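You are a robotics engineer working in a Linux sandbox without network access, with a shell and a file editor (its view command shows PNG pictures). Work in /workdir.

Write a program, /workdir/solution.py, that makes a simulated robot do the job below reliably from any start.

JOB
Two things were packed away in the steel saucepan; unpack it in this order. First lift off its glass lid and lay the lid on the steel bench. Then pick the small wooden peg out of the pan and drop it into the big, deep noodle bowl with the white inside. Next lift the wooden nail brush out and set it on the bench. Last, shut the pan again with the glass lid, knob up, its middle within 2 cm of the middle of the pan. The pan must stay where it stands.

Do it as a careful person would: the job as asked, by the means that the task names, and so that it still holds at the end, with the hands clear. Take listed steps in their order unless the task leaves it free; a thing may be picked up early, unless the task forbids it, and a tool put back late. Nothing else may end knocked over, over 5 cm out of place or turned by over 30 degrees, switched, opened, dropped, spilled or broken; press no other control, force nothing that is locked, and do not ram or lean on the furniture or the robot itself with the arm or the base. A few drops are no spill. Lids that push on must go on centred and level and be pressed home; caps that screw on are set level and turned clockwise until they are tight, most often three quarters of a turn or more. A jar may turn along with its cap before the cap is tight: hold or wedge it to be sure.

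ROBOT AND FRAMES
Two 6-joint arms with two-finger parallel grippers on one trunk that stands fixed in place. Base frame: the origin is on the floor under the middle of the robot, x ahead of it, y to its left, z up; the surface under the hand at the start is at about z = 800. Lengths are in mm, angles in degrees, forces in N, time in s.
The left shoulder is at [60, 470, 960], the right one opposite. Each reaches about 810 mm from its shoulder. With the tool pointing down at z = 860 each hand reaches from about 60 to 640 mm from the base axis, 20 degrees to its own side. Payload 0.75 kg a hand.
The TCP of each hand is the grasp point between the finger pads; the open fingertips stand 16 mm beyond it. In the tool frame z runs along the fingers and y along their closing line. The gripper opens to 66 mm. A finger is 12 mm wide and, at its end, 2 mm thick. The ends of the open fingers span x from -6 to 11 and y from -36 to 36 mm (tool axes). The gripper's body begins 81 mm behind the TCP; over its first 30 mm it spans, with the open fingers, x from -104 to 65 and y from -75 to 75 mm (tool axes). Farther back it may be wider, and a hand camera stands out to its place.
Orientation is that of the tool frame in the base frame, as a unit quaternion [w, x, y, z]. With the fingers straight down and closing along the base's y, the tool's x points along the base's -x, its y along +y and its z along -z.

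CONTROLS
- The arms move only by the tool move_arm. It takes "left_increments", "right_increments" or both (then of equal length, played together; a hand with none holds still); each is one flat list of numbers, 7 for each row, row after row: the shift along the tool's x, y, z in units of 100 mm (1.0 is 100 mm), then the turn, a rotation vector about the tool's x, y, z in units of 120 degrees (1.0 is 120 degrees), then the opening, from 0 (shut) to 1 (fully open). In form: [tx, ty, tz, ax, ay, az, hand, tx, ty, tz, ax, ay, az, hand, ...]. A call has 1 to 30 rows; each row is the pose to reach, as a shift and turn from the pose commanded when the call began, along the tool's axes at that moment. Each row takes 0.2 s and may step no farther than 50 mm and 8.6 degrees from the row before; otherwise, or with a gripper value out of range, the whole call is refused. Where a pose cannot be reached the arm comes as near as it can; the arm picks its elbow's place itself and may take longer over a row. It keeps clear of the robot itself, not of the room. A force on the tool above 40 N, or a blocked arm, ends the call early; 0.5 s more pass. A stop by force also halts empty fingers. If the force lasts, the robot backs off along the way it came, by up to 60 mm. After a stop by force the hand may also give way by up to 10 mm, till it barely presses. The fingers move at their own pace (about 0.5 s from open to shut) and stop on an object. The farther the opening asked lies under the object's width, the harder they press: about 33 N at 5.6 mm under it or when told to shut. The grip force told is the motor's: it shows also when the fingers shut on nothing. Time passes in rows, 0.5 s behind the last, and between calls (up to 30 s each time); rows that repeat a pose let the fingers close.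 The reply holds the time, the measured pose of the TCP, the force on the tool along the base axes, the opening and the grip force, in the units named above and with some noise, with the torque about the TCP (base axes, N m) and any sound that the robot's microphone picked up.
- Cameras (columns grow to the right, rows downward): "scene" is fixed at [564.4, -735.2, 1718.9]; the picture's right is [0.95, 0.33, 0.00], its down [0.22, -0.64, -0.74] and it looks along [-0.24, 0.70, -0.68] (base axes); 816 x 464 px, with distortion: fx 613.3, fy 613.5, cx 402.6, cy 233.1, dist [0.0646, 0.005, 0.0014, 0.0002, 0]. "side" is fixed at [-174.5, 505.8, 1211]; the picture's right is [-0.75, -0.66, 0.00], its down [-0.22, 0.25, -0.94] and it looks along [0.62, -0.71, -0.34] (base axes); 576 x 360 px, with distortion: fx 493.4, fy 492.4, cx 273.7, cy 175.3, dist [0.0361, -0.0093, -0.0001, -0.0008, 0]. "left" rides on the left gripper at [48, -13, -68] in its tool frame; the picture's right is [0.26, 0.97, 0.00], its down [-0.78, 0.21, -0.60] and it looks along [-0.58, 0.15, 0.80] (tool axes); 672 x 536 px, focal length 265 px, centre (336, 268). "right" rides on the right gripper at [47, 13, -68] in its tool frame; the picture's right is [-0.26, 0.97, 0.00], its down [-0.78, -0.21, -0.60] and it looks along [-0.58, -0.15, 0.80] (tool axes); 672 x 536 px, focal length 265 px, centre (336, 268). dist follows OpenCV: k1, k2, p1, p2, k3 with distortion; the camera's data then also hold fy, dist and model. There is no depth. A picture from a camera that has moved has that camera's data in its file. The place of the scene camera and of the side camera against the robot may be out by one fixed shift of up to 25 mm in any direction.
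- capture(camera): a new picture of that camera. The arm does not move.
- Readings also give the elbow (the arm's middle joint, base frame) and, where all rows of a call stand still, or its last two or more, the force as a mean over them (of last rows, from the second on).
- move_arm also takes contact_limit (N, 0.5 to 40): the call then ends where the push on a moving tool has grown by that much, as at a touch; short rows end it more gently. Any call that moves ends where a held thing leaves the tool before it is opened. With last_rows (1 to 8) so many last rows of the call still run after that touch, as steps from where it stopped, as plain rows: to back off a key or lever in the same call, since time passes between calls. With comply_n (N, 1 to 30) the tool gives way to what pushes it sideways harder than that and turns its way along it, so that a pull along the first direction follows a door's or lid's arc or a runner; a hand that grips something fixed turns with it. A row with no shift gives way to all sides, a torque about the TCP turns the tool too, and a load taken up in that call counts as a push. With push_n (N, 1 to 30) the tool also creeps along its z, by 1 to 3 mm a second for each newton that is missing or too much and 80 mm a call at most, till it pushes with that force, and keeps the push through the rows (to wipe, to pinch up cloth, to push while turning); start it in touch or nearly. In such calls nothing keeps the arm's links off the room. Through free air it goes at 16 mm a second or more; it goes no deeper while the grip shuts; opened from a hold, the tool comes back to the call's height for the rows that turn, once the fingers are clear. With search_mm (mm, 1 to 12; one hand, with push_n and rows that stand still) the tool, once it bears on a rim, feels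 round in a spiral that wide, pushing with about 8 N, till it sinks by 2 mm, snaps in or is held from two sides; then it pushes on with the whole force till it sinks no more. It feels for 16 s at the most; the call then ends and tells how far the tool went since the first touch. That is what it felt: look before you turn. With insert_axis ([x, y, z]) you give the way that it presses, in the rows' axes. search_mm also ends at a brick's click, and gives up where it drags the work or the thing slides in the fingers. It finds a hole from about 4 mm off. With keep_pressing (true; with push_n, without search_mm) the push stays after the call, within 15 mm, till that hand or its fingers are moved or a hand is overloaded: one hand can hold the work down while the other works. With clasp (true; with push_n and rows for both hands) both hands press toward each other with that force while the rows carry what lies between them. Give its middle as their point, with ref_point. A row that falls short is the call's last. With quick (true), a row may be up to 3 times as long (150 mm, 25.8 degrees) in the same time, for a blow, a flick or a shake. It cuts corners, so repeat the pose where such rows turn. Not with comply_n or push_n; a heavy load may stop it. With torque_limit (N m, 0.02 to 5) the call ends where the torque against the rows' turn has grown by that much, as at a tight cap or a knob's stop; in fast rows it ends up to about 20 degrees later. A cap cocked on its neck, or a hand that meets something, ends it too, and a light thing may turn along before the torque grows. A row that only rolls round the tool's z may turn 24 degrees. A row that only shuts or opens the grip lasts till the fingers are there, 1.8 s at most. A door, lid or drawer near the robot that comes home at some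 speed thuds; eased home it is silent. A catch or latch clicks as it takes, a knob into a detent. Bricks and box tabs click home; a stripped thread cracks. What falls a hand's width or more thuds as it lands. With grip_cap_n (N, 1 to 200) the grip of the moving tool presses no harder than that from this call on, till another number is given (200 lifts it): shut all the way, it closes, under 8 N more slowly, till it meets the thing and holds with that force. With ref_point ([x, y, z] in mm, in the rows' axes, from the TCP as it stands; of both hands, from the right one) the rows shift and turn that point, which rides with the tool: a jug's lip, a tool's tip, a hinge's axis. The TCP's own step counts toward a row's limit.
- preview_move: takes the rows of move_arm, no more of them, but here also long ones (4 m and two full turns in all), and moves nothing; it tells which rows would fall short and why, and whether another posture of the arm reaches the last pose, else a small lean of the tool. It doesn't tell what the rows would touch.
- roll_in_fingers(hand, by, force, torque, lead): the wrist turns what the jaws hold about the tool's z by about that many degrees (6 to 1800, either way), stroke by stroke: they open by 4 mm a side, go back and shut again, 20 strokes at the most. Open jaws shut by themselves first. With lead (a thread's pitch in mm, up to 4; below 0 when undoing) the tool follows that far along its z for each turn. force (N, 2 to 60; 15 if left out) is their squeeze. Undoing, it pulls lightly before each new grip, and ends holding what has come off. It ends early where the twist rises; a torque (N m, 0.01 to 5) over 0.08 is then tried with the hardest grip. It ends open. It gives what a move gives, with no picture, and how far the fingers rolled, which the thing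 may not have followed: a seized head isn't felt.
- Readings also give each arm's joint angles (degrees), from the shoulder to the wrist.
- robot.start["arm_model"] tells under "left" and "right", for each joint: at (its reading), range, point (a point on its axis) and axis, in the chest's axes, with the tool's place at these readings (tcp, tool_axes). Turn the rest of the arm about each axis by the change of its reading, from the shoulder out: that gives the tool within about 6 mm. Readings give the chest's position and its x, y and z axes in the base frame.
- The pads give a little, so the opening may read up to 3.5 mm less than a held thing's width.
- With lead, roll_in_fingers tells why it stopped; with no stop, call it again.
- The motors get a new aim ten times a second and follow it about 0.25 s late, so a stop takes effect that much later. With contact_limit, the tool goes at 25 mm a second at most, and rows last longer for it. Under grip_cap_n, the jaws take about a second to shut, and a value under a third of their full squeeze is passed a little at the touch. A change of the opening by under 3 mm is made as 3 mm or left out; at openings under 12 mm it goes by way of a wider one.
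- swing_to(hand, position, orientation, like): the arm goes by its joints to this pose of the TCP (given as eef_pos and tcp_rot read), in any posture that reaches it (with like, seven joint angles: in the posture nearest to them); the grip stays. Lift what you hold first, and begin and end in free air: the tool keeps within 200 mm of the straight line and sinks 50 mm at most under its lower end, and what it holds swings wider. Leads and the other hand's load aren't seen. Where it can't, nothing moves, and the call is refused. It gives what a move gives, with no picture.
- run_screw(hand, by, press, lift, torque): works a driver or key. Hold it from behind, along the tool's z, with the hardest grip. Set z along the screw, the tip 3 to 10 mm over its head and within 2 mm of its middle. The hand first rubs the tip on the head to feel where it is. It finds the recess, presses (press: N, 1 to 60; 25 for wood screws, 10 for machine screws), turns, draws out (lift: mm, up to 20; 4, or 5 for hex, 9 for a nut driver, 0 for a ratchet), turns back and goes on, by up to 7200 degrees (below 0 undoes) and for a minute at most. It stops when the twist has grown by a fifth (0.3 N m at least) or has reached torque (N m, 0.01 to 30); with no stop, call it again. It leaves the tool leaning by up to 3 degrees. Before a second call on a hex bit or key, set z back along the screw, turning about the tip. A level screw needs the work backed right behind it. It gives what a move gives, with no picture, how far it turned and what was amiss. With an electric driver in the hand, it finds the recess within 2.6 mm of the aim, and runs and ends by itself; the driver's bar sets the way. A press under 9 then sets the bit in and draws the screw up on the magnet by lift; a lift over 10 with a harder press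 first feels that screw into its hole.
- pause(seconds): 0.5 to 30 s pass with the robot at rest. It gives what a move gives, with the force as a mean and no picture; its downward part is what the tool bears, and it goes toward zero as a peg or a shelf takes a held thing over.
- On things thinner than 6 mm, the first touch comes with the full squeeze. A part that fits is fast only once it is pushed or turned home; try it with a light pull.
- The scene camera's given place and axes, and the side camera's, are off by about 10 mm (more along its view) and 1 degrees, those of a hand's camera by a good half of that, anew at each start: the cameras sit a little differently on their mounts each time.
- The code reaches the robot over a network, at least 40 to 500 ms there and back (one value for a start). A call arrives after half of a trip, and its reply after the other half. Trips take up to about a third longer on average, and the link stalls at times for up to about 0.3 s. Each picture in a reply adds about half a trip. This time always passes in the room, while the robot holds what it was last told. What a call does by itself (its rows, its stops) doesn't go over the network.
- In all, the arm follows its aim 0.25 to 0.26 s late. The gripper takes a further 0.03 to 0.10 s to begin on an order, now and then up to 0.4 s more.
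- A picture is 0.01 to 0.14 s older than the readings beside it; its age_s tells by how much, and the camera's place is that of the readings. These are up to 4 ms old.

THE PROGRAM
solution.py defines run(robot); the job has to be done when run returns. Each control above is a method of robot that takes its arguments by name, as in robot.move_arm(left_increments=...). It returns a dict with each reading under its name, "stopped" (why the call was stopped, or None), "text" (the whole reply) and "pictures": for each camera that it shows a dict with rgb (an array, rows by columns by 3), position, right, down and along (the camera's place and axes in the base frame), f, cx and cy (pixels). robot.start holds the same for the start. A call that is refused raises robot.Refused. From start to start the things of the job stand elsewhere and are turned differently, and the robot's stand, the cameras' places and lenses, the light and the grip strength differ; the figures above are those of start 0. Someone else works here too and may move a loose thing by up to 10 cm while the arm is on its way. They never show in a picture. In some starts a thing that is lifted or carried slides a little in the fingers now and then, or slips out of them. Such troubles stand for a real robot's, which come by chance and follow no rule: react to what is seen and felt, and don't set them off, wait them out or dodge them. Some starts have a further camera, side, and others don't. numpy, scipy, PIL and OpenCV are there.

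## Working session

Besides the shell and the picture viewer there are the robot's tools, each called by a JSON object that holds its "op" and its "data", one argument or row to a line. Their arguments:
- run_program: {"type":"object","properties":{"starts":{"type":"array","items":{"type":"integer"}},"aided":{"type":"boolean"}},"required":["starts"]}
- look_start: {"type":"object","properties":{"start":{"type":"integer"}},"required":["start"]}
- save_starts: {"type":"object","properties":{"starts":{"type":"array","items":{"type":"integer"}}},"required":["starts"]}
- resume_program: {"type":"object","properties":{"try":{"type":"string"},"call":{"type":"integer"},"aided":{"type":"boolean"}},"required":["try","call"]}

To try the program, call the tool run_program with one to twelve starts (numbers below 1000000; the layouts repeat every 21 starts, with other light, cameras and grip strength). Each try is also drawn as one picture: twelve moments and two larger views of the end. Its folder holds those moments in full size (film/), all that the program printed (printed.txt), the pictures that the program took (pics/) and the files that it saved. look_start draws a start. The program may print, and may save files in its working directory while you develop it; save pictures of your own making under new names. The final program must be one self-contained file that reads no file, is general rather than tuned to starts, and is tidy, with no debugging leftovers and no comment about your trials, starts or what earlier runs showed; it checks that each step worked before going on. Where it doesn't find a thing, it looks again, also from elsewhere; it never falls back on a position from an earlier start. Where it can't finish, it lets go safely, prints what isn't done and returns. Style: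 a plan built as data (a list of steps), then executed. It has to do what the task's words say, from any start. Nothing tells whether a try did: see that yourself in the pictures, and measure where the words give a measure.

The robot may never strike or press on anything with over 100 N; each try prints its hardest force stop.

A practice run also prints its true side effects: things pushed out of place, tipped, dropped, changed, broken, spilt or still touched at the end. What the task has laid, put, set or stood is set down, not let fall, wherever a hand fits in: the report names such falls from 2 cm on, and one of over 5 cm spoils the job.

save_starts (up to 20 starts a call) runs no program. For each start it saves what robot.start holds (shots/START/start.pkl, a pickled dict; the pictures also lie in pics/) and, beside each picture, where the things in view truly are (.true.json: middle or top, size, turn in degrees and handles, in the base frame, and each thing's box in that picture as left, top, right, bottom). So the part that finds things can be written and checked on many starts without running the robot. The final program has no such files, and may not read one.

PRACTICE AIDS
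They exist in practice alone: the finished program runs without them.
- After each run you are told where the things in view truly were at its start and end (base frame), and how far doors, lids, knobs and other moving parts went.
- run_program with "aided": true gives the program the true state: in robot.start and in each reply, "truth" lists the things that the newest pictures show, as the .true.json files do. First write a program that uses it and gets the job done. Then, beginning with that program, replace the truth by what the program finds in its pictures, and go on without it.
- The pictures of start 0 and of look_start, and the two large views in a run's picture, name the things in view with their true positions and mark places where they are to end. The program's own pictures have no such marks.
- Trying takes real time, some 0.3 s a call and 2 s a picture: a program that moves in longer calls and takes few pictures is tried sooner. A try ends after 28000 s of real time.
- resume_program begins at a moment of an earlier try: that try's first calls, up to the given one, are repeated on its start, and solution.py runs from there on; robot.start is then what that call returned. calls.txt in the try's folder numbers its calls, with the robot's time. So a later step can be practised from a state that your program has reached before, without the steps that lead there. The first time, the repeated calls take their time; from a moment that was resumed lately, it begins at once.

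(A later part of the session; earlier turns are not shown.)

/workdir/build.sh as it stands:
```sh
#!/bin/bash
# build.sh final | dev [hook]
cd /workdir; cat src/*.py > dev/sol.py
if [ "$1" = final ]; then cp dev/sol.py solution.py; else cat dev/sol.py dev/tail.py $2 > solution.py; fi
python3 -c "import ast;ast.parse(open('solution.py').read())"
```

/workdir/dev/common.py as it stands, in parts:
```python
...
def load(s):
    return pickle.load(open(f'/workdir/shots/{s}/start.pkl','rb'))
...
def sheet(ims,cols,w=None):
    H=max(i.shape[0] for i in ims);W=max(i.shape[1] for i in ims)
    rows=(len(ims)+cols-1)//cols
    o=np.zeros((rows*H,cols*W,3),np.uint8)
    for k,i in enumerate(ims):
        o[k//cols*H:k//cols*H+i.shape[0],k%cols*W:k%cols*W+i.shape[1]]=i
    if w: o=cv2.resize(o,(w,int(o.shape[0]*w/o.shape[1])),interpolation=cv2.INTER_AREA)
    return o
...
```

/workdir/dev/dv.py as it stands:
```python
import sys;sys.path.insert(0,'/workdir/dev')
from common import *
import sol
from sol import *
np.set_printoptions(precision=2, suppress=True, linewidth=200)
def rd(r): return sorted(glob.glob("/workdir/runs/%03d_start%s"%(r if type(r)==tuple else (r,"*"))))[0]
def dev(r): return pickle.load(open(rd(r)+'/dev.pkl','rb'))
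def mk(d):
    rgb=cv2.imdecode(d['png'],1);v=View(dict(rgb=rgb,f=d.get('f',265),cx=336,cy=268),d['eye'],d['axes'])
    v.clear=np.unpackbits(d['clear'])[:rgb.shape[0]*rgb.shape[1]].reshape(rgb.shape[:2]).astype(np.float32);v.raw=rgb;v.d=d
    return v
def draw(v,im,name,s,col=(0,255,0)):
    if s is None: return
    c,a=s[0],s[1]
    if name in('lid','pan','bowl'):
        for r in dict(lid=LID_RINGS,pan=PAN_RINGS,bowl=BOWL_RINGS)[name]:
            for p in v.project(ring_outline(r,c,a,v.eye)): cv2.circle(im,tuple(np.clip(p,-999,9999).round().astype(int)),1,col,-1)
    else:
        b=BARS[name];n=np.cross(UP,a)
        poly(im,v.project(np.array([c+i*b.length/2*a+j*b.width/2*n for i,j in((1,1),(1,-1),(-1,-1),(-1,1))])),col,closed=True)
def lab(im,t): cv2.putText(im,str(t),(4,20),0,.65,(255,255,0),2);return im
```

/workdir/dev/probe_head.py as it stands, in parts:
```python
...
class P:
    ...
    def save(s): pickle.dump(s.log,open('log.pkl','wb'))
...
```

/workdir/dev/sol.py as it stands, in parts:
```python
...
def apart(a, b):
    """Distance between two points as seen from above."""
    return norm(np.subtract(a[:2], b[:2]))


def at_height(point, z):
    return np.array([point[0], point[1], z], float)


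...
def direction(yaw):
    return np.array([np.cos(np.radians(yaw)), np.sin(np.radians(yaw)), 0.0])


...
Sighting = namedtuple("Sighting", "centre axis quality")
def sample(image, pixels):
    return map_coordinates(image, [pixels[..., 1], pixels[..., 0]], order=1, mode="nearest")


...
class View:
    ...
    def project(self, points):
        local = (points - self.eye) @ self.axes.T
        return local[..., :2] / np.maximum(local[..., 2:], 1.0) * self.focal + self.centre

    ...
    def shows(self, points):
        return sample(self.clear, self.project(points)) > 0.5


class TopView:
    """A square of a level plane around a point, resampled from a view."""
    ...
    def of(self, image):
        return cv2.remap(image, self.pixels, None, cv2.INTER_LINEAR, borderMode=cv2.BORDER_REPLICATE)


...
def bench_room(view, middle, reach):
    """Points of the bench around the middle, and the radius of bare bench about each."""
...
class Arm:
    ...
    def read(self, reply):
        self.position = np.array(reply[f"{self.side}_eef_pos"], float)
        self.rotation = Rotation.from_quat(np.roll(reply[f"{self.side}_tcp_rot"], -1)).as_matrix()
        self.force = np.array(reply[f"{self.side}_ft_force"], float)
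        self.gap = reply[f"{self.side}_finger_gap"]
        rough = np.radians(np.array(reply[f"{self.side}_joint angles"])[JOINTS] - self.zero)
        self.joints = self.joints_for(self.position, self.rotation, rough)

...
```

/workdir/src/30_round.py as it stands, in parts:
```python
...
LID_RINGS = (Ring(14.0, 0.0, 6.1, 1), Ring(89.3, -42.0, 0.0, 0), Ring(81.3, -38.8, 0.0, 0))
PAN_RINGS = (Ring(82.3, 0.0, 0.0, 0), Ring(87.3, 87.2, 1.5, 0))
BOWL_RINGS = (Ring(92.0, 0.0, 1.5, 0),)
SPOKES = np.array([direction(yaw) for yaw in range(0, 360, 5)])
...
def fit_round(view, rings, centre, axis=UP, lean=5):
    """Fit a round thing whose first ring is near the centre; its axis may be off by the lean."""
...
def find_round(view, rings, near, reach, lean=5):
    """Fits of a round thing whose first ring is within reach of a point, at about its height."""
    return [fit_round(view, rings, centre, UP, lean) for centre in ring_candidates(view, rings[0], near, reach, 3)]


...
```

```bash
cd /workdir && awk '/Done: set the nail/{f=1} f' runs/008_start4/trace.txt | cut -c1-150 | head -56; grep -n "stopped in row" -B12 -A14 runs/008_start5/trace.txt | cut -c1-170 | head -34
```

```text
Done: set the nail brush on the bench
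      mv l 199s [ 384.  705. 1027.] miss [ 1.3 -0.   1. ] yaw 0 lean 1 F [-11.5  -9.6  -6.7] gap 65.9
  199s v20 spot lid eye [ 341.  692. 1092.] [380.4 703.4 853.9] [ 0.06 -0.08  0.99] q0.86 err [-15.6  14.4   0.9]
  v20 place_of bench
      mv l 205s [341. 155. 990.] miss [-0.6  2.1 -5.9] yaw -0 lean 1 F [-10.1  12.9  -4.8] gap 65.9
  205s v21 spot pan eye [ 297.  142. 1049.] [345.6 163.5 807. ] [-0.11 -0.06  0.99] q0.96 err [16.1 13.9 -2. ]
      mv l 210s [383. 703. 950.] miss [ 4.3 -1.5  1.8] yaw -0 lean 1 F [-11.8  -9.6  -4. ] gap 65.9
      mv l 212s [383. 703. 950.] miss [-0.2 -0.4 -2.9] yaw 0 lean 1 F [12.   7.5  1.3] gap 65.9
  212s v22 spot lid eye [ 339.  690. 1012.] [385.8 695.6 853.3] [ 0.05 -0.08  1.  ] q0.84 err [-10.2   6.6   0.3]
      mv l 214s [388. 696. 897.] miss [0.5 0.9 0.6] yaw 0 lean 0 F [1.4 1.9 6.1] gap 65.9
  214s v23 spot lid eye [345. 683. 963.] [390.  692.  853.5] [ 0.05 -0.08  1.  ] q0.87 err [-6.   3.   0.5]
      mv l 216s [393. 692. 880.] miss [-1.2 -0.5 -1. ] yaw 0 lean 0 F [0.1 1.7 5.3] gap 65.9
      mv l 218s [393. 692. 880.] miss [ 0.1  0.3 -0.2] yaw -0 lean 0 F [-8.  -4.9  0.4] gap 65.9
      mv l 220s [393. 692. 854.] miss [ 1.1  0.1 -0.8] yaw -0 lean 0 F [1.9 1.4 5.5] gap 65.9
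  gap 0 -> 37.1 [393.5 691.5 852.2] yaw -0 lean 0 F [3.4 2.5 6.8]
      mv l 224s [394. 692. 978.] miss [-1.1 -1.3 -8.7] yaw -0 lean 1 F [  1.2   0.2 -12.1] gap 37.1
      mv l 225s [394. 692. 978.] miss [0.4 0.2 0.1] yaw -0 lean 1 F [  1.9   0.  -11.7] gap 37.1
      mv l 231s [334. 156. 978.] miss [-3.1  2.3 -7.3] yaw -0 lean 3 F [-10.7  12.9  -7.5] gap 37.0
      mv l 232s [334. 156. 978.] miss [-0.4 -0.8 -2.3] yaw -0 lean 0 F [ -3.4   2.2 -10.4] gap 37.0
floor Sighting(centre=array([345.06, 162.07, 807.74]), axis=array([-0.12, -0.06,  0.99]), quality=np.float64(0.8490889939482198))
held lid [ 0.5  -0.28 -1.65] [-0.   -0.09  1.  ] 0.9544644212783711 miss [  1.04  -2.69 -35.04]
      mv l 234s [335. 153. 955.] miss [-0.2  0.4  0.5] yaw 0 lean 0 F [ 1.1 -1.2  4.5] gap 37.0
      nd [-0.  -0.  -2.5] [333.7 152.3 953.6] F [ 0.8 -3.1  7.2] gap 37.0
      nd [-0.  -0.  -2.5] [333.7 151.9 952.7] F [-0.5 -1.3  7.7] gap 37.0
      nd [-0.  -0.  -2.5] [333.7 151.  950.4] F [-2.  -1.1  8.6] gap 37.0
      nd [-0.  -0.  -2.5] [333.6 150.7 946.9] F [-0.4 -2.6  5.9] gap 37.0
      nd [-0.  -0.  -2.5] [333.2 150.4 946.4] F [-1.4 -0.8  8.7] gap 37.0
      nd [-0.  -0.  -2.5] [333.5 150.2 944.4] F [-1.1 -2.3  9.3] gap 37.0
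      nd [-0.  -0.  -2.5] [332.7 149.8 941.9] F [-2.3 -2.6  9.7] gap 37.0
      nd [-0.  -0.  -2.5] [333.1 149.1 940.4] F [-2.1 -2.3 11.2] gap 37.0
      nd [-0.  -0.  -2.5] [333.2 148.9 940.3] F [ 1.5 -5.1 19.5] gap 37.0
      nd [0.  0.  3.4] [333.2 148.9 940.3] F [-3.4  0.5 11.3] gap 37.0
  touch True [333.2 148.9 940.3]
  gap 66.0 -> 65.8 [335.5 151.  936.3] yaw 0 lean 0 F [-2.7  1.7  2.9]
      mv l 250s [336. 151. 990.] miss [ 2.   0.1 -3.6] yaw 0 lean 0 F [ 0.5 -0.3 -9.4] gap 65.9
      mv l 252s [ 331.  149. 1110.] miss [-1.6  1.6  4.9] yaw 0 lean 1 F [-11.8  15.1 -11.6] gap 65.9
  252s v25 spot lid eye [ 285.  137. 1180.] [354.2 174.8 940.6] [-0.07 -0.07  1.  ] q0.92 err [18.2 11.8  1.6]
  v25 place_of None
      mv l 255s [346. 164. 990.] miss [-0.7 -0.9 -0.9] yaw 0 lean 0 F [ 1.4 -2.2  6.1] gap 65.9
  255s v26 spot pan eye [ 301.  149. 1054.] [354.2 179.4 803.7] [-0.08 -0.03  1.  ] q0.71 err [14.7 14.3 -5.3]
      mv l 257s [ 357.  175. 1026.] miss [ 1.4 -0.4 -2. ] yaw 0 lean 1 F [-1.2  0.7 -8.1] gap 65.9
  257s v27 spot lid eye [ 315.  160. 1089.] [346.  172.1 936.4] [-0.07 -0.07  0.99] q0.91 err [10.   9.1 -2.6]
      mv l 260s [349. 172. 980.] miss [-0.5  1.7 -3.8] yaw 0 lean 1 F [ 13.1 -12.1   2.8] gap 65.9
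      mv l 261s [349. 172. 980.] miss [0.5 0.2 0.6] yaw -0 lean 0 F [ 2.6 -0.9 -6.1] gap 65.9
  261s v28 spot lid eye [ 305.  158. 1046.] [342.9 168.1 936.4] [-0.07 -0.07  0.99] q0.97 err [ 6.9  5.1 -2.6]
      mv l 264s [345. 168. 962.] miss [ 0.5 -0.4  4.6] yaw -0 lean 1 F [ 2.2 -1.5  6.4] gap 65.9
      mv l 266s [345. 168. 962.] miss [-1.  -0.1  0.3] yaw 0 lean 0 F [-4.6  4.6  0.6] gap 65.9
      mv l 267s [345. 168. 936.] miss [ 0.5 -0.7 -0.7] yaw 0 lean 0 F [ 2.8 -2.7  6. ] gap 65.9
  gap 0 -> 37.1 [345.4 166.9 934.9] yaw 0 lean 0 F [ 5.3 -7.2 11.1]
      mv l 271s [345. 167. 978.] miss [ 0.3  1.1 -9.1] yaw 0 lean 1 F [  0.7   0.8 -11.8] gap 37.1
      mv l 272s [345. 167. 978.] miss [ 0.  -0.8  0.6] yaw 0 lean 1 F [ 2.8 -3.2 -9.4] gap 37.1
      mv l 273s [347. 176. 978.] miss [-1.   0.  -0.6] yaw -0 lean 0 F [ 12.4 -13.9   0.2] gap 37.1
floor Sighting(centre=array([351.61, 181.16, 806.94]), axis=array([-0.08, -0.03,  1.  ]), quality=np.float64(0.6394126035652659))
held lid [ 6.22  0.02 -1.69] [-0.08 -0.06  1.  ] 0.9317936689817563 miss [  1.04  -0.37 -37.18]
      mv l 275s [347. 176. 954.] miss [0.4 1.2 6.2] yaw 0 lean 1 F [ 1.5 -1.6  3. ] gap 37.1
      nd [-0.  -0.  -2.5] [347.7 176.7 957.7] F [ 1.7 -0.7  2.7] gap 37.1
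90-      mv l 150s [352. 208. 950.] miss [ 4.8 -0.5  0.9] yaw -90 lean 12 F [-8.8 10.2 -0.5] gap 54.0
91-      mv l 152s [352. 208. 950.] miss [-0.7  0.1 -6.5] yaw -91 lean 12 F [ 11.  -11.7   0.2] gap 54.0
92-      mv l 153s [352. 208. 950.] miss [-1.  -1.4  0. ] yaw -91 lean 12 F [ 0.8 -0.9 -8.7] gap 54.0
93-  153s v15 spot pan eye [ 330.  259. 1010.] [335.6 203.  808.4] [-0.09 -0.04  1.  ] q1.00 err [ 6.2  5.  -0.6]
94-  153s v15 spot brush eye [ 330.  259. 1010.] [353.5 203.1 842.5] [ 0.02 -1.   -0.  ] q0.97 err [ 4.5  5.1 -0.5]
95-      mv l 155s [351. 201. 888.] miss [-1.   1.   3.4] yaw -89 lean 9 F [-0.6 -1.1  6.5] gap 54.0
96-      mv l 156s [351. 201. 888.] miss [ 1.7 -0.7  1.2] yaw -89 lean 8 F [-10.1   9.8  -0.1] gap 54.0
97-  156s v16 spot brush eye [335. 252. 951.] [353.5 203.1 842.1] [-0.03 -1.   -0.  ] q0.94 err [ 4.5  5.1 -0.9]
98-      mv l 158s [351. 201. 870.] miss [ 0.8  1.3 -0.2] yaw -92 lean 8 F [ 2.  -0.2  6.6] gap 54.0
99-      mv l 159s [351. 201. 870.] miss [-0.7  0.1 -0.7] yaw -92 lean 8 F [-4.4  4.9  3.9] gap 54.0
100-      mv l 161s [351. 201. 838.] miss [ 0.6 -1.7  0.1] yaw -92 lean 8 F [ 1.  -0.9  5.7] gap 54.0
101-  gap 0 -> 35.1 [352.1 199.5 836.8] yaw -92 lean 8 F [ 1.5 -3.9 10.2]
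102:   !! 165.1 stopped in row 6 (left hand): the held thing left the tool; the commanded pose is now the measured one
103:Trying again: stopped in row 6 (left hand): the held thing left the tool; the commanded pose is now the measured one
104-  gap 0 -> 0.0 [350.5 200.4 923.5] yaw -92 lean 7 F [ 1.4 -0.3 -0.1]
105-  gap 54.0 -> 54.0 [350.6 200.3 923.7] yaw -92 lean 7 F [-4.   3.3 -2.1]
106-      mv l 170s [351. 200. 990.] miss [-0.3  0.5 -6.2] yaw -92 lean 7 F [ 1.  -1.4 -8.9] gap 54.0
107-      mv l 175s [ 353.  203. 1100.] miss [-1.3  0.4  6.6] yaw -0 lean 1 F [-11.4  10.6  -9.5] gap 65.9
108-  175s v17 spot brush eye [ 298.  195. 1169.] [295. 215. 842.] [-0.1   0.99  0.  ] q0.76 err [13. 15.  3.]
109-  v17 place_of pan
110-      mv l 178s [ 386.  483. 1130.] miss [-0.5  1.5  0.8] yaw -0 lean 1 F [-12.1  -1.5 -10. ] gap 65.9
111-  v18 bench_spot [415.58 403.01 800.  ]
112-      mv l 183s [299. 211. 950.] miss [ 3.2 -1.8 -0.5] yaw -84 lean 16 F [-8.9 10.1 -0.7] gap 54.0
113-      mv l 184s [299. 211. 950.] miss [-0.6 -0.2 -3.2] yaw -84 lean 17 F [ 9.  -8.5 -0.8] gap 54.0
114-      mv l 186s [299. 211. 950.] miss [-1.7 -0.4 -3.6] yaw -84 lean 17 F [10.2 -9.5 -1.5] gap 54.0
115-      mv l 187s [299. 211. 950.] miss [ 0.4 -0.5 -1.1] yaw -84 lean 16 F [ 1.9 -3.7 -6.1] gap 54.0
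116-  187s v19 spot pan eye [ 303.  252. 1019.] [335.2 205.  808.3] [-0.1  -0.05  0.99] q0.97 err [ 5.8  7.  -0.7]
117-  187s v19 spot brush eye [ 303.  252. 1019.] [292.9 217.9 836.8] [ 0.03 -1.   -0.  ] q0.68 err [10.9 17.9 -2.2]
```

```bash
cd /workdir && cat > dev/show.py <<'E'
import sys;sys.path.insert(0,'/workdir/dev')
from dv import *
ims=[]
for a in sys.argv[1:]:
    r,s,ns=a.split(':');D=dev((int(r),s))
    for n in map(int,ns.split(',')):
        v=mk(D['views'][n]);im=v.raw.copy()
        for k,name,near,reach,res,seen in D['spots']:
            if k==n: draw(v,im,name,res)
        ims.append(lab(im,'%s:%d'%(s,n)))
c=2 if len(ims)<5 else 3
save('/workdir/v/a.png',sheet(ims,min(c,len(ims)),min(1400,672*len(ims))))
E
grep -n "spot brush" runs/008_start5/trace.txt | cut -c1-150 | head; python3 dev/show.py 8:5:15,16,17,18
```

```text
55:  91s v9 spot brush eye [ 363.  219. 1014.] [355.3 207.2 841.1] [0.05 1.   0.  ] q0.79 err [ 4.3  7.2 -1.9]
86:  142s v13 spot brush eye [ 304.  198. 1071.] [355.4 210.2 842. ] [0.02 1.   0.  ] q0.91 err [ 6.4 12.2 -1. ]
94:  153s v15 spot brush eye [ 330.  259. 1010.] [353.5 203.1 842.5] [ 0.02 -1.   -0.  ] q0.97 err [ 4.5  5.1 -0.5]
97:  156s v16 spot brush eye [335. 252. 951.] [353.5 203.1 842.1] [-0.03 -1.   -0.  ] q0.94 err [ 4.5  5.1 -0.9]
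108:  175s v17 spot brush eye [ 298.  195. 1169.] [295. 215. 842.] [-0.1   0.99  0.  ] q0.76 err [13. 15.  3.]
117:  187s v19 spot brush eye [ 303.  252. 1019.] [292.9 217.9 836.8] [ 0.03 -1.   -0.  ] q0.68 err [10.9 17.9 -2.2]
120:  190s v20 spot brush eye [305. 255. 952.] [286.2 233.  836.8] [ 0.17 -0.98 -0.  ] q0.51 err [ 4.2 33.  -2.2]
125:  203s v21 spot brush eye [325. 162. 978.] NONE true [282. 200. 839.]
129:  211s v22 spot brush eye [ 232.  226. 1070.] [287.5 219.  839.6] [-0.02  1.    0.  ] q0.82 err [ 5.5 19.   0.6]
137:  223s v24 spot brush eye [323. 153. 995.] [294.5 194.7 836.3] [ 0.12 -0.99 -0.  ] q0.52 err [12.5 -5.3 -2.7]
```

View /workdir/v/a.png

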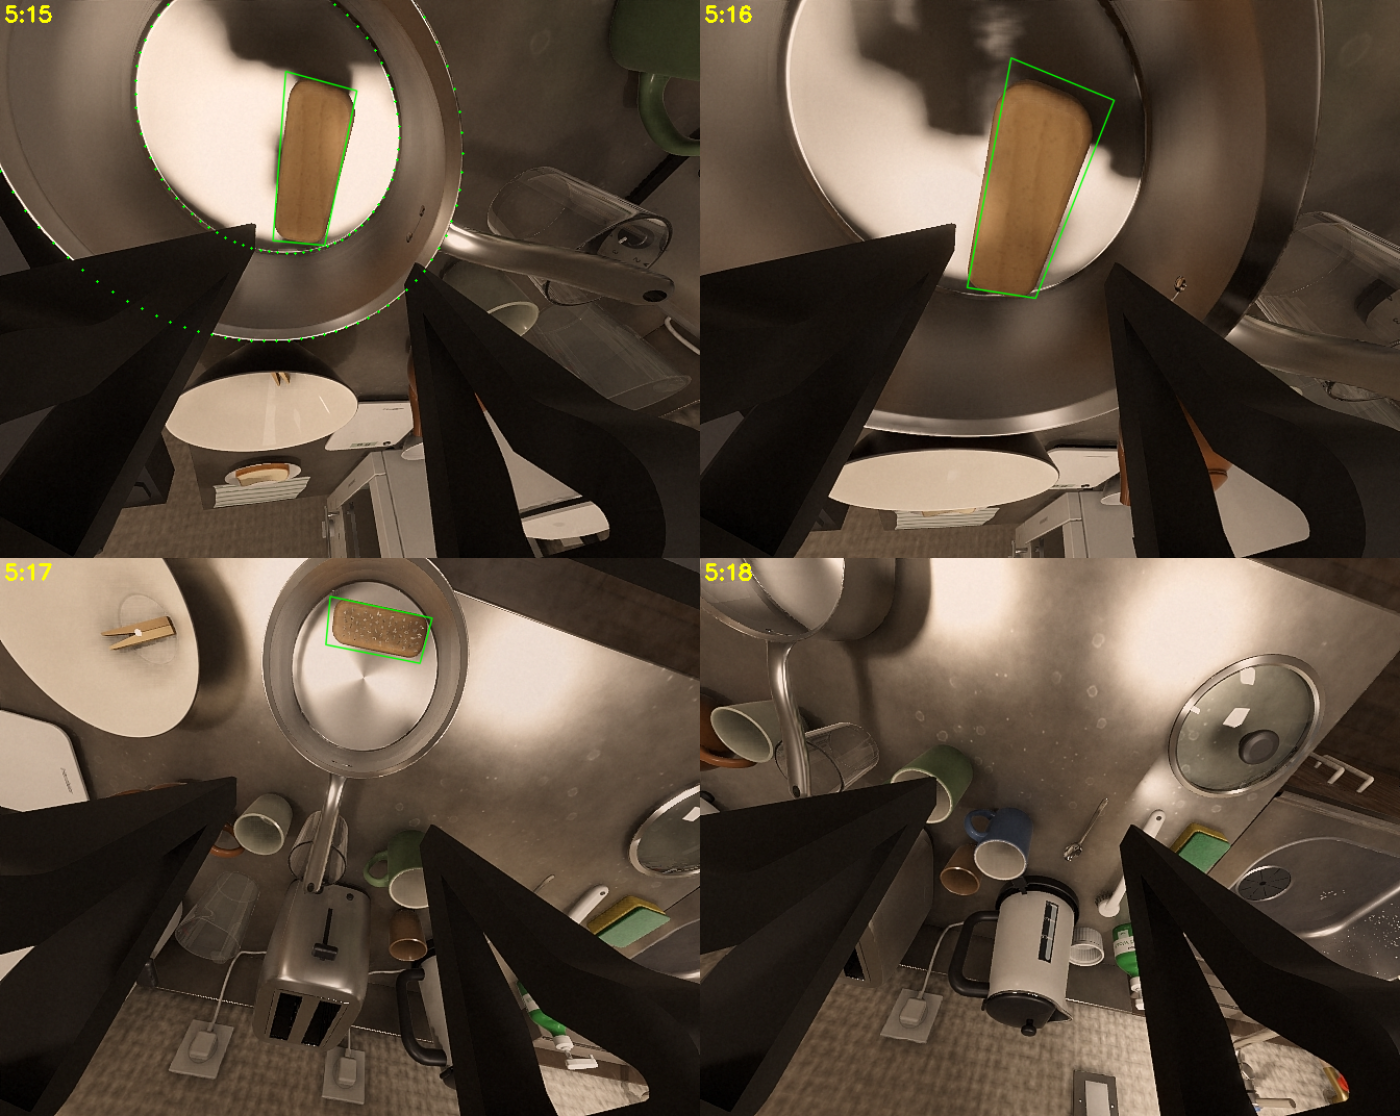

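```bash
cd /workdir && sed -n 86,93p runs/008_start5/calls.txt | cut -c1-150; cat > solution.py <<'E'
import numpy as np
from scipy.spatial.transform import Rotation as R
def run(robot):
    s=robot.start;M=R.from_quat(np.roll(s['left_tcp_rot'],-1)).as_matrix()
    for i in range(16):
        d=M.T@[0,0,8.]/100
        r=robot.move_arm(left_increments=[*d,0,0,0,0])
        t=[t for t in r['truth'] if t['name']=='nail brush'][0]
        print(r['time'],r['left_eef_pos'],r['left_finger_gap'],r['left_grip_force'],t['centre'],t['yaw'],t['tilt'],(r['stopped'] or '')[:30])
E
```

```text
86 156.4 s capture
87 158.3 s move_arm
88 159.4 s move_arm
89 161.1 s move_arm
90 162.6 s move_arm
91 165.1 s move_arm
92 166.4 s move_arm
93 168.1 s move_arm
```

{"op": "resume_program", "data": {
  "try": "008_start5",
  "call": 90,
  "aided": true
}}

```text
start 5: the program ran to its end; ended at 178 s after 16 calls; force stops 0; side effects: none; picture: runs/009_start5/film.png
truly, at the start (base frame, mm): saucepan lid middle [323.0, 200.0, 920.0], turned 0.0 degrees; steel bench top [420.0, 0.0, 800.0], turned -90.0 degrees; bag peg middle [300.0, 204.0, 813.0], turned -90.0 degrees; noodle bowl middle [349.0, -45.0, 842.0], turned -104.0 degrees; nail brush middle [351.0, 200.0, 828.0], turned -90.0 degrees; saucepan middle [409.0, 200.0, 858.0], turned 0.0 degrees; teapot lid middle [570.0, -8.0, 903.0], turned 80.0 degrees; bag peg's sprung half middle [305.0, 196.0, 813.0], turned to -0.0 degrees (shut 0.0, open 15.0); teapot middle [570.0, -10.0, 847.0], turned 80.0 degrees; handleless tea cup middle [535.0, 115.0, 839.0], turned -90.0 degrees; mug middle [550.0, 325.0, 847.0], turned -70.0 degrees; tumbler middle [550.0, 200.0, 846.0], turned -90.0 degrees
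truly, at the end (base frame, mm): saucepan lid middle [381.0, 720.0, 829.0], turned 46.0 degrees; steel bench top [420.0, 0.0, 800.0], turned -90.0 degrees; bag peg middle [349.0, -50.0, 819.0], turned 27.0 degrees; noodle bowl middle [349.0, -45.0, 842.0], turned -104.0 degrees; nail brush middle [352.0, 204.0, 828.0], turned -89.0 degrees; saucepan middle [409.0, 198.0, 858.0], turned 0.0 degrees; tumbler middle [550.0, 200.0, 846.0], turned -90.0 degrees; handleless tea cup middle [535.0, 115.0, 839.0], turned -90.0 degrees; mug middle [550.0, 325.0, 847.0], turned -70.0 degrees; bag peg's sprung half middle [354.0, -41.0, 819.0], turned to -0.0 degrees (shut 0.0, open 15.0); slice of bread middle [379.0, -530.0, 813.0]; teapot lid middle [570.0, -8.0, 903.0], turned 80.0 degrees; bread plate middle [380.0, -530.0, 808.0], turned -90.0 degrees; toaster browning dial middle [647.0, 210.0, 838.0], turned to 100.0 degrees (shut 0.0, open 250.0); toaster cancel button middle [650.0, 270.0, 838.0], slid to -0.0 (shut 0.0, open 2.0); teapot middle [570.0, -10.0, 847.0], turned 80.0 degrees
truly, parts that move: bag peg's sprung half turns from 0 (shut) to 15 (open) degrees: -0 at the start, -0 to -0 on the way, -0 at the end; microwave door turns from 0 (shut) to 100 (open) degrees: 0 at the start, 0 to 0 on the way, 0 at the end; toaster browning dial turns from 0 (shut) to 250 (open) degrees: 100 at the start, 100 to 100 on the way, 100 at the end; toaster cancel button slides from 0 (shut) to 2 (open) mm: -0 at the start, -0 to -0 on the way, -0 at the end; rice cooker heat dial turns from 210 (shut) to 0 (open) degrees: 210 at the start, 210 to 210 on the way, 210 at the end; kettle switch turns from 0 (shut) to 14 (open) degrees: 0 at the start, 0 to 0 on the way,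 0 at the end; kettle lid turns from 0 (shut) to 82 (open) degrees: -0 at the start, -0 to -0 on the way, -0 at the end; soap dispenser pump slides from 0 (shut) to 13 (open) mm: -0 at the start, -0 to -0 on the way, -0 at the end
163.6 [350.9, 200.8, 837.1] 35.1 26.0 [350.0, 199.0, 828.0] -90.0 3 
164.5 [347.8, 204.6, 837.4] 35.1 26.4 [346.0, 203.0, 828.0] -90.0 2 
165.4 [346.2, 206.2, 842.8] 35.1 26.3 [344.0, 204.0, 833.0] -90.0 2 
166.3 [346.4, 206.0, 850.6] 35.1 25.6 [345.0, 204.0, 841.0] -90.0 2 
167.2 [346.4, 206.0, 859.3] 36.2 0.1 [346.0, 204.0, 828.0] -89.0 3 
168.3 [346.5, 206.0, 861.8] 0.0 20.6 [352.0, 204.0, 828.0] -89.0 3 stopped in row 1 (left hand): 
169.2 [344.5, 208.4, 862.0] 0.0 21.1 [352.0, 204.0, 828.0] -89.0 3 
170.1 [344.1, 208.8, 865.1] 0.0 20.2 [352.0, 204.0, 828.0] -89.0 3 
171.1 [344.6, 207.7, 873.1] 0.0 20.4 [352.0, 204.0, 828.0] -89.0 3 
172.0 [345.4, 206.9, 881.2] 0.0 20.5 [352.0, 204.0, 828.0] -89.0 3 
172.9 [345.2, 207.4, 889.7] 0.0 20.4 [352.0, 204.0, 828.0] -89.0 3 
173.9 [346.0, 206.3, 897.4] 0.0 20.5 [352.0, 204.0, 828.0] -89.0 3 
174.8 [346.3, 206.1, 905.5] 0.0 20.2 [352.0, 204.0, 828.0] -89.0 3 
175.7 [345.9, 206.4, 913.9] 0.0 20.5 [352.0, 204.0, 828.0] -89.0 3 
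176.6 [346.2, 206.1, 921.3] 0.0 20.5 [352.0, 204.0, 828.0] -89.0 3 
177.6 [346.3, 205.8, 928.9] 0.0 20.2 [352.0, 204.0, 828.0] -89.0 3
```

```bash
cd /workdir && ./build.sh dev; grep -h "spot bowl" runs/008_start1/trace.txt | cut -c1-150; grep "_spot" runs/008*/trace.txt | cut -c1-130; cat > dev/room.py <<'E'
import sys,re;sys.path.insert(0,'/workdir/dev')
from dv import *
def roomviews(pat):
    for d in sorted(glob.glob('/workdir/runs/'+pat)):
        if not os.path.exists(d+'/dev.pkl'): continue
        D=pickle.load(open(d+'/dev.pkl','rb'))
        for n in re.findall(r'v(\d+) \w+_spot',open(d+'/trace.txt').read()):
            yield d.split('start')[-1]+':'+n,mk(D['views'][int(n)])
if __name__=='__main__':
    ims=[]
    for name,v in list(roomviews(sys.argv[1]))[int(sys.argv[2]):int(sys.argv[3])]:
        mid=at_height(v.d['pos'],800);pts,rad=bench_room(v,mid,330)
        top=TopView(v,mid,330,2.0);im=top.of(v.raw).copy()
        im[rad==0]=im[rad==0]*[.6,.6,.6]+[90,0,0];im[rad>105]=im[rad>105]*[.6,.6,.6]+[0,90,0]
        ims.append(lab(np.ascontiguousarray(im[:,60:300]),name))
    save('/workdir/v/a.png',sheet(ims,6))
E
python3 dev/room.py '008*' 0 12; cp v/a.png v/b.png; python3 dev/show.py 8:1:14,15
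```

```text
  14s v1 spot bowl eye [ 299. -163. 1185.] [ 316.9 -253.1  888.8] [-0.01  0.03  1.  ] q1.00 err [-4.1 -9.1  3.8]
  182s v14 spot bowl eye [ 275. -271. 1029.] NONE true [ 321. -244.  885.]
runs/008_start1/trace.txt:  v3 bench_spot [407.41 432.96 800.  ]
runs/008_start1/trace.txt:  v8 relay_spot (array([337.41, -30.  , 800.  ]), 57.77168616016016)
runs/008_start1/trace.txt:  v17 bench_spot [340.13 619.99 800.  ]
runs/008_start2/trace.txt:  v3 bench_spot [401.2  440.19 800.  ]
runs/008_start2/trace.txt:  v13 bench_spot [337.06 618.05 800.  ]
runs/008_start2/trace.txt:  v19 bench_spot [334.8  618.26 800.  ]
runs/008_start3/trace.txt:  v3 bench_spot [403.09 437.25 800.  ]
runs/008_start3/trace.txt:  v13 bench_spot [331.4  661.15 800.  ]
runs/008_start4/trace.txt:  v4 bench_spot [401.81 684.72 800.  ]
runs/008_start4/trace.txt:  v15 bench_spot [417.6  369.92 800.  ]
runs/008_start5/trace.txt:  v4 bench_spot [380.86 717.94 800.  ]
runs/008_start5/trace.txt:  v14 bench_spot [383.87 427.44 800.  ]
runs/008_start5/trace.txt:  v18 bench_spot [415.58 403.01 800.  ]
runs/008_start5/trace.txt:  v23 bench_spot [395.65 425.35 800.  ]
runs/008_start5/trace.txt:  v30 bench_spot [408.48 405.05 800.  ]
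runs/008_start5/trace.txt:  v35 bench_spot [385.13 426.18 800.  ]
runs/008_start5/trace.txt:  v42 bench_spot [385.01 426.43 800.  ]
runs/008_start8/trace.txt:  v3 bench_spot [502.54 421.11 800.  ]
runs/008_start8/trace.txt:  v8 relay_spot (array([422.54, -40.  , 800.  ]), 49.88765858867836)
runs/008_start8/trace.txt:  v18 bench_spot [436.86 678.91 800.  ]
```

View /workdir/v/b.png

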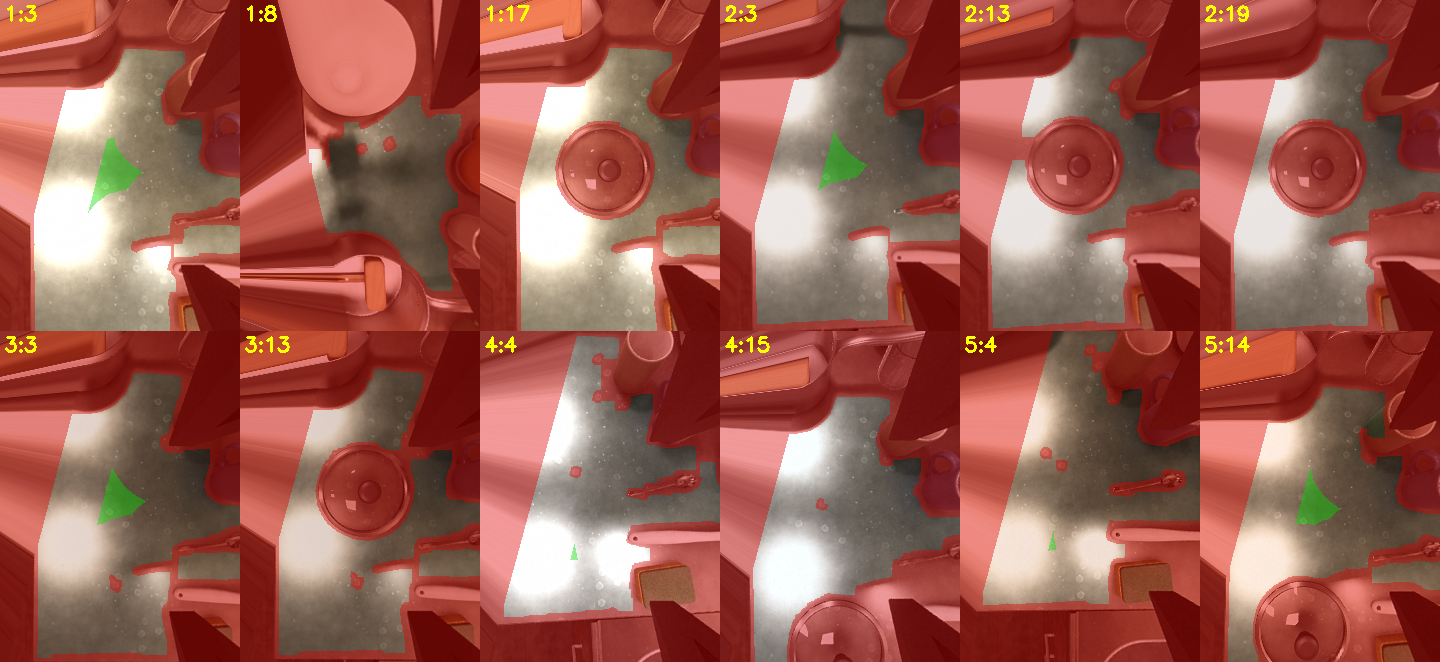

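```bash
cd /workdir && python3 dev/show.py 8:1:14,13 8:5:19,20,21,24
```

```text
(no output)
```

View /workdir/v/a.png

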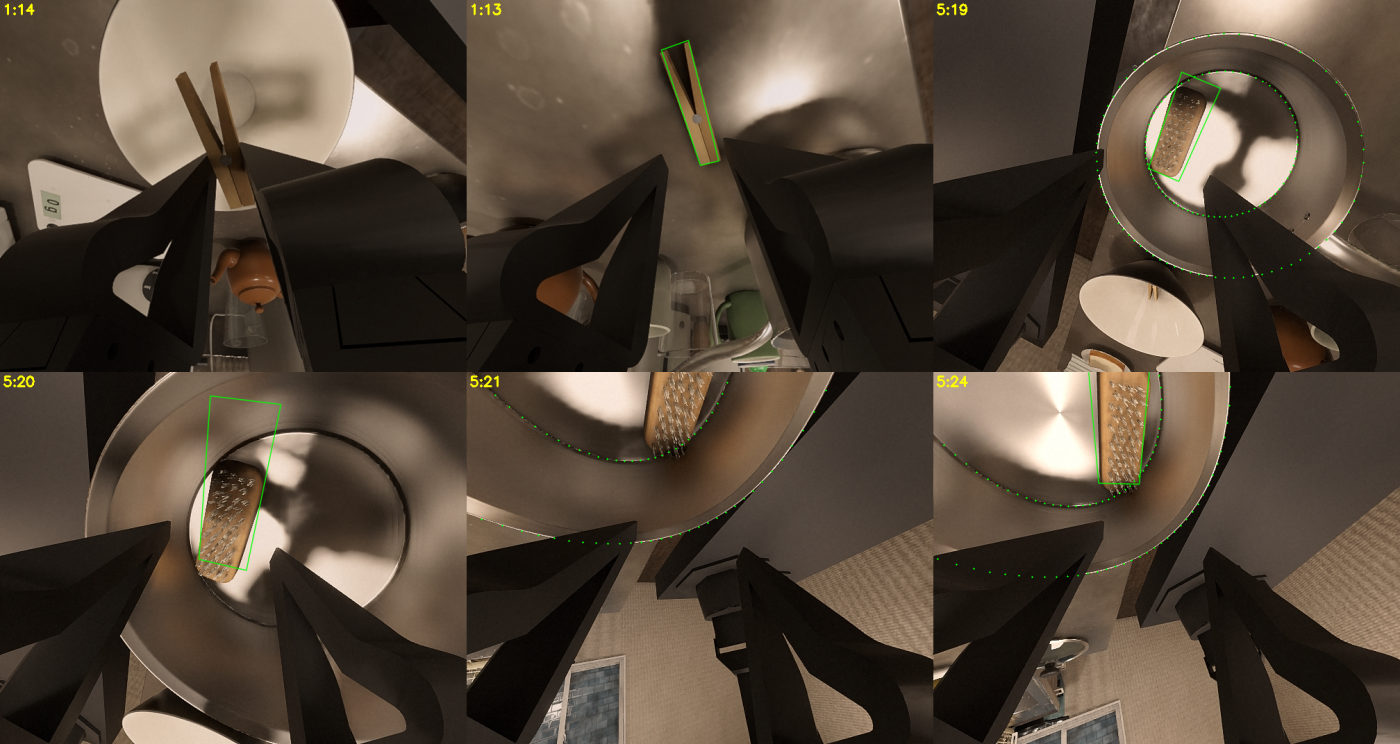

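```bash
cd /workdir && cat > dev/held.py <<'E'
import sys;sys.path.insert(0,'/workdir/dev')
from dv import *
for d in sorted(glob.glob('/workdir/runs/'+sys.argv[1])):
    D=pickle.load(open(d+'/dev.pkl','rb'))
    for n,x in enumerate(D['views']):
        if x['holding'] and x['gap']>36 and apart(x['pos'],x['T']['saucepan']['centre'])<120:
            v=mk(x);pan=[Sighting(*s[4]) for s in D['spots'] if s[1]=='pan' and s[0]<n and s[4] and not D['views'][s[0]]['holding']][-1]
            lid=fit_round(v,LID_RINGS,x['pos']+x['rot']@[2.5,0,0],-x['rot'][:,2])
            L,P=x['T']['saucepan lid'],x['T']['saucepan']
            if P['tilt']!=3: continue
            tr=np.array(P['centre'])-84.8*direction(P['yaw']);c=np.array(L['centre']);tl=c+(c-L['handles'][0])*.9
            out=[]
            for rings in(None,PAN_RINGS[:1],PAN_RINGS):
                f=fit_round(v,rings,pan.centre,pan.axis,lean=1) if rings else pan
                miss=f.centre+90*f.axis-(lid.centre-45.5*lid.axis);out+=[(miss-(tr-tl))[:2].round(1),'%.2f'%f.quality]
            print(d[-7:],n,'h %.0f'%-miss[2],'lid q%.2f'%lid.quality,'dax',pan.axis-lid.axis,*out)
E
python3 dev/held.py '00[78]*' | head -30
```

```text
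_start0 23 h 38 lid q0.87 dax [-0.04  0.03 -0.  ] [2.2 0.8] 0.92 [2.3 0.8] 0.74 [1.3 0.4] 0.76
_start0 24 h 25 lid q0.89 dax [-0.06  0.02 -0.  ] [0.1 1.1] 0.92 [-0.1  0.9] 0.73 [-0.9  0.7] 0.76
_start0 25 h 28 lid q0.91 dax [-0.06  0.01 -0.  ] [1.9 0.4] 0.92 [1.5 1. ] 0.77 [1.  0.6] 0.63
_start0 26 h 31 lid q0.96 dax [-0.06  0.01 -0.  ] [1.6 1.3] 0.92 [1.1 1.6] 0.74 [-0.5  1. ] 0.63
_start1 27 h 36 lid q0.96 dax [-0.03  0.03 -0.  ] [0.9 1.4] 0.96 [0.7 1.3] 0.75 [-0.3  1.5] 0.71
_start2 27 h 36 lid q0.84 dax [ 0.   -0.02 -0.  ] [-0.5 -0.1] 0.96 [-0.1  0. ] 0.76 [-0.4 -0.2] 0.73
_start3 21 h 36 lid q0.88 dax [-0.01  0.01 -0.  ] [-0.7 -0.2] 0.93 [-0.5  0.5] 0.66 [-1.4  0.2] 0.72
_start4 24 h 36 lid q0.95 dax [-0.11  0.03 -0.  ] [4.4 4.2] 0.96 [3.8 2.8] 0.85 [1.6 2.2] 0.84
_start8 26 h 39 lid q0.87 dax [-0.02  0.03 -0.  ] [0.2 1.5] 0.98 [0.2 1.4] 0.75 [-1.   1.8] 0.75
```

```bash
cd /workdir && cat > dev/bowl.py <<'E'
import sys;sys.path.insert(0,'/workdir/dev')
from dv import *
T=[];F=[]
for d in sorted(glob.glob('/workdir/runs/'+sys.argv[1])):
    D=pickle.load(open(d+'/dev.pkl','rb'))
    for n,x in enumerate(D['views']):
        if x['eye'][2]<985: continue
        v=mk(x);b=np.array(x['T']['noodle bowl']['centre'])
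        for f in find_round(v,BOWL_RINGS,at_height(x['pos'],885),220,4):
            if f.quality<.55: continue
            inside=np.vstack([f.centre+r*SPOKES for r in(40,55,70,82)]);l=sample(v.light,v.project(inside[v.shows(inside)]))
            p=np.percentile(l,[20,50,80]);row=(d[-2:],n,'q%.2f z%.0f'%(f.quality,f.centre[2]),np.exp(p[1]).round(),(p[2]-p[0]).round(2))
            (T if apart(f.centre,b)<35 else F).append(row)
print(len(T),len(F));print(sorted(T,key=lambda r:r[3])[:3],sorted(T,key=lambda r:-r[4])[:3],sep='\n');print(sorted(F,key=lambda r:-r[3])[:4],sorted(F,key=lambda r:r[4])[:4],sep='\n')
E
python3 dev/bowl.py '00[678]*' | sed 's/np.float[0-9]*//g' | head
```

```text
31 244
[('t3', 11, 'q1.00 z889', (164.0), (0.34)), ('t1', 14, 'q0.97 z885', (173.0), (0.33)), ('t3', 1, 'q1.00 z885', (187.0), (0.14))]
[('t5', 25, 'q0.67 z885', (200.0), (0.65)), ('t5', 37, 'q0.65 z883', (213.0), (0.37)), ('t3', 11, 'q1.00 z889', (164.0), (0.34))]
[('t5', 38, 'q0.66 z884', (222.0), (0.7)), ('t5', 26, 'q0.71 z881', (217.0), (0.65)), ('t8', 15, 'q0.66 z883', (216.0), (0.37)), ('t5', 44, 'q0.73 z881', (215.0), (0.1))]
[('t5', 44, 'q0.73 z881', (215.0), (0.1)), ('t5', 15, 'q0.70 z880', (199.0), (0.11)), ('t5', 37, 'q0.74 z885', (214.0), (0.11)), ('t0', 12, 'q0.57 z883', (78.0), (0.12))]
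```

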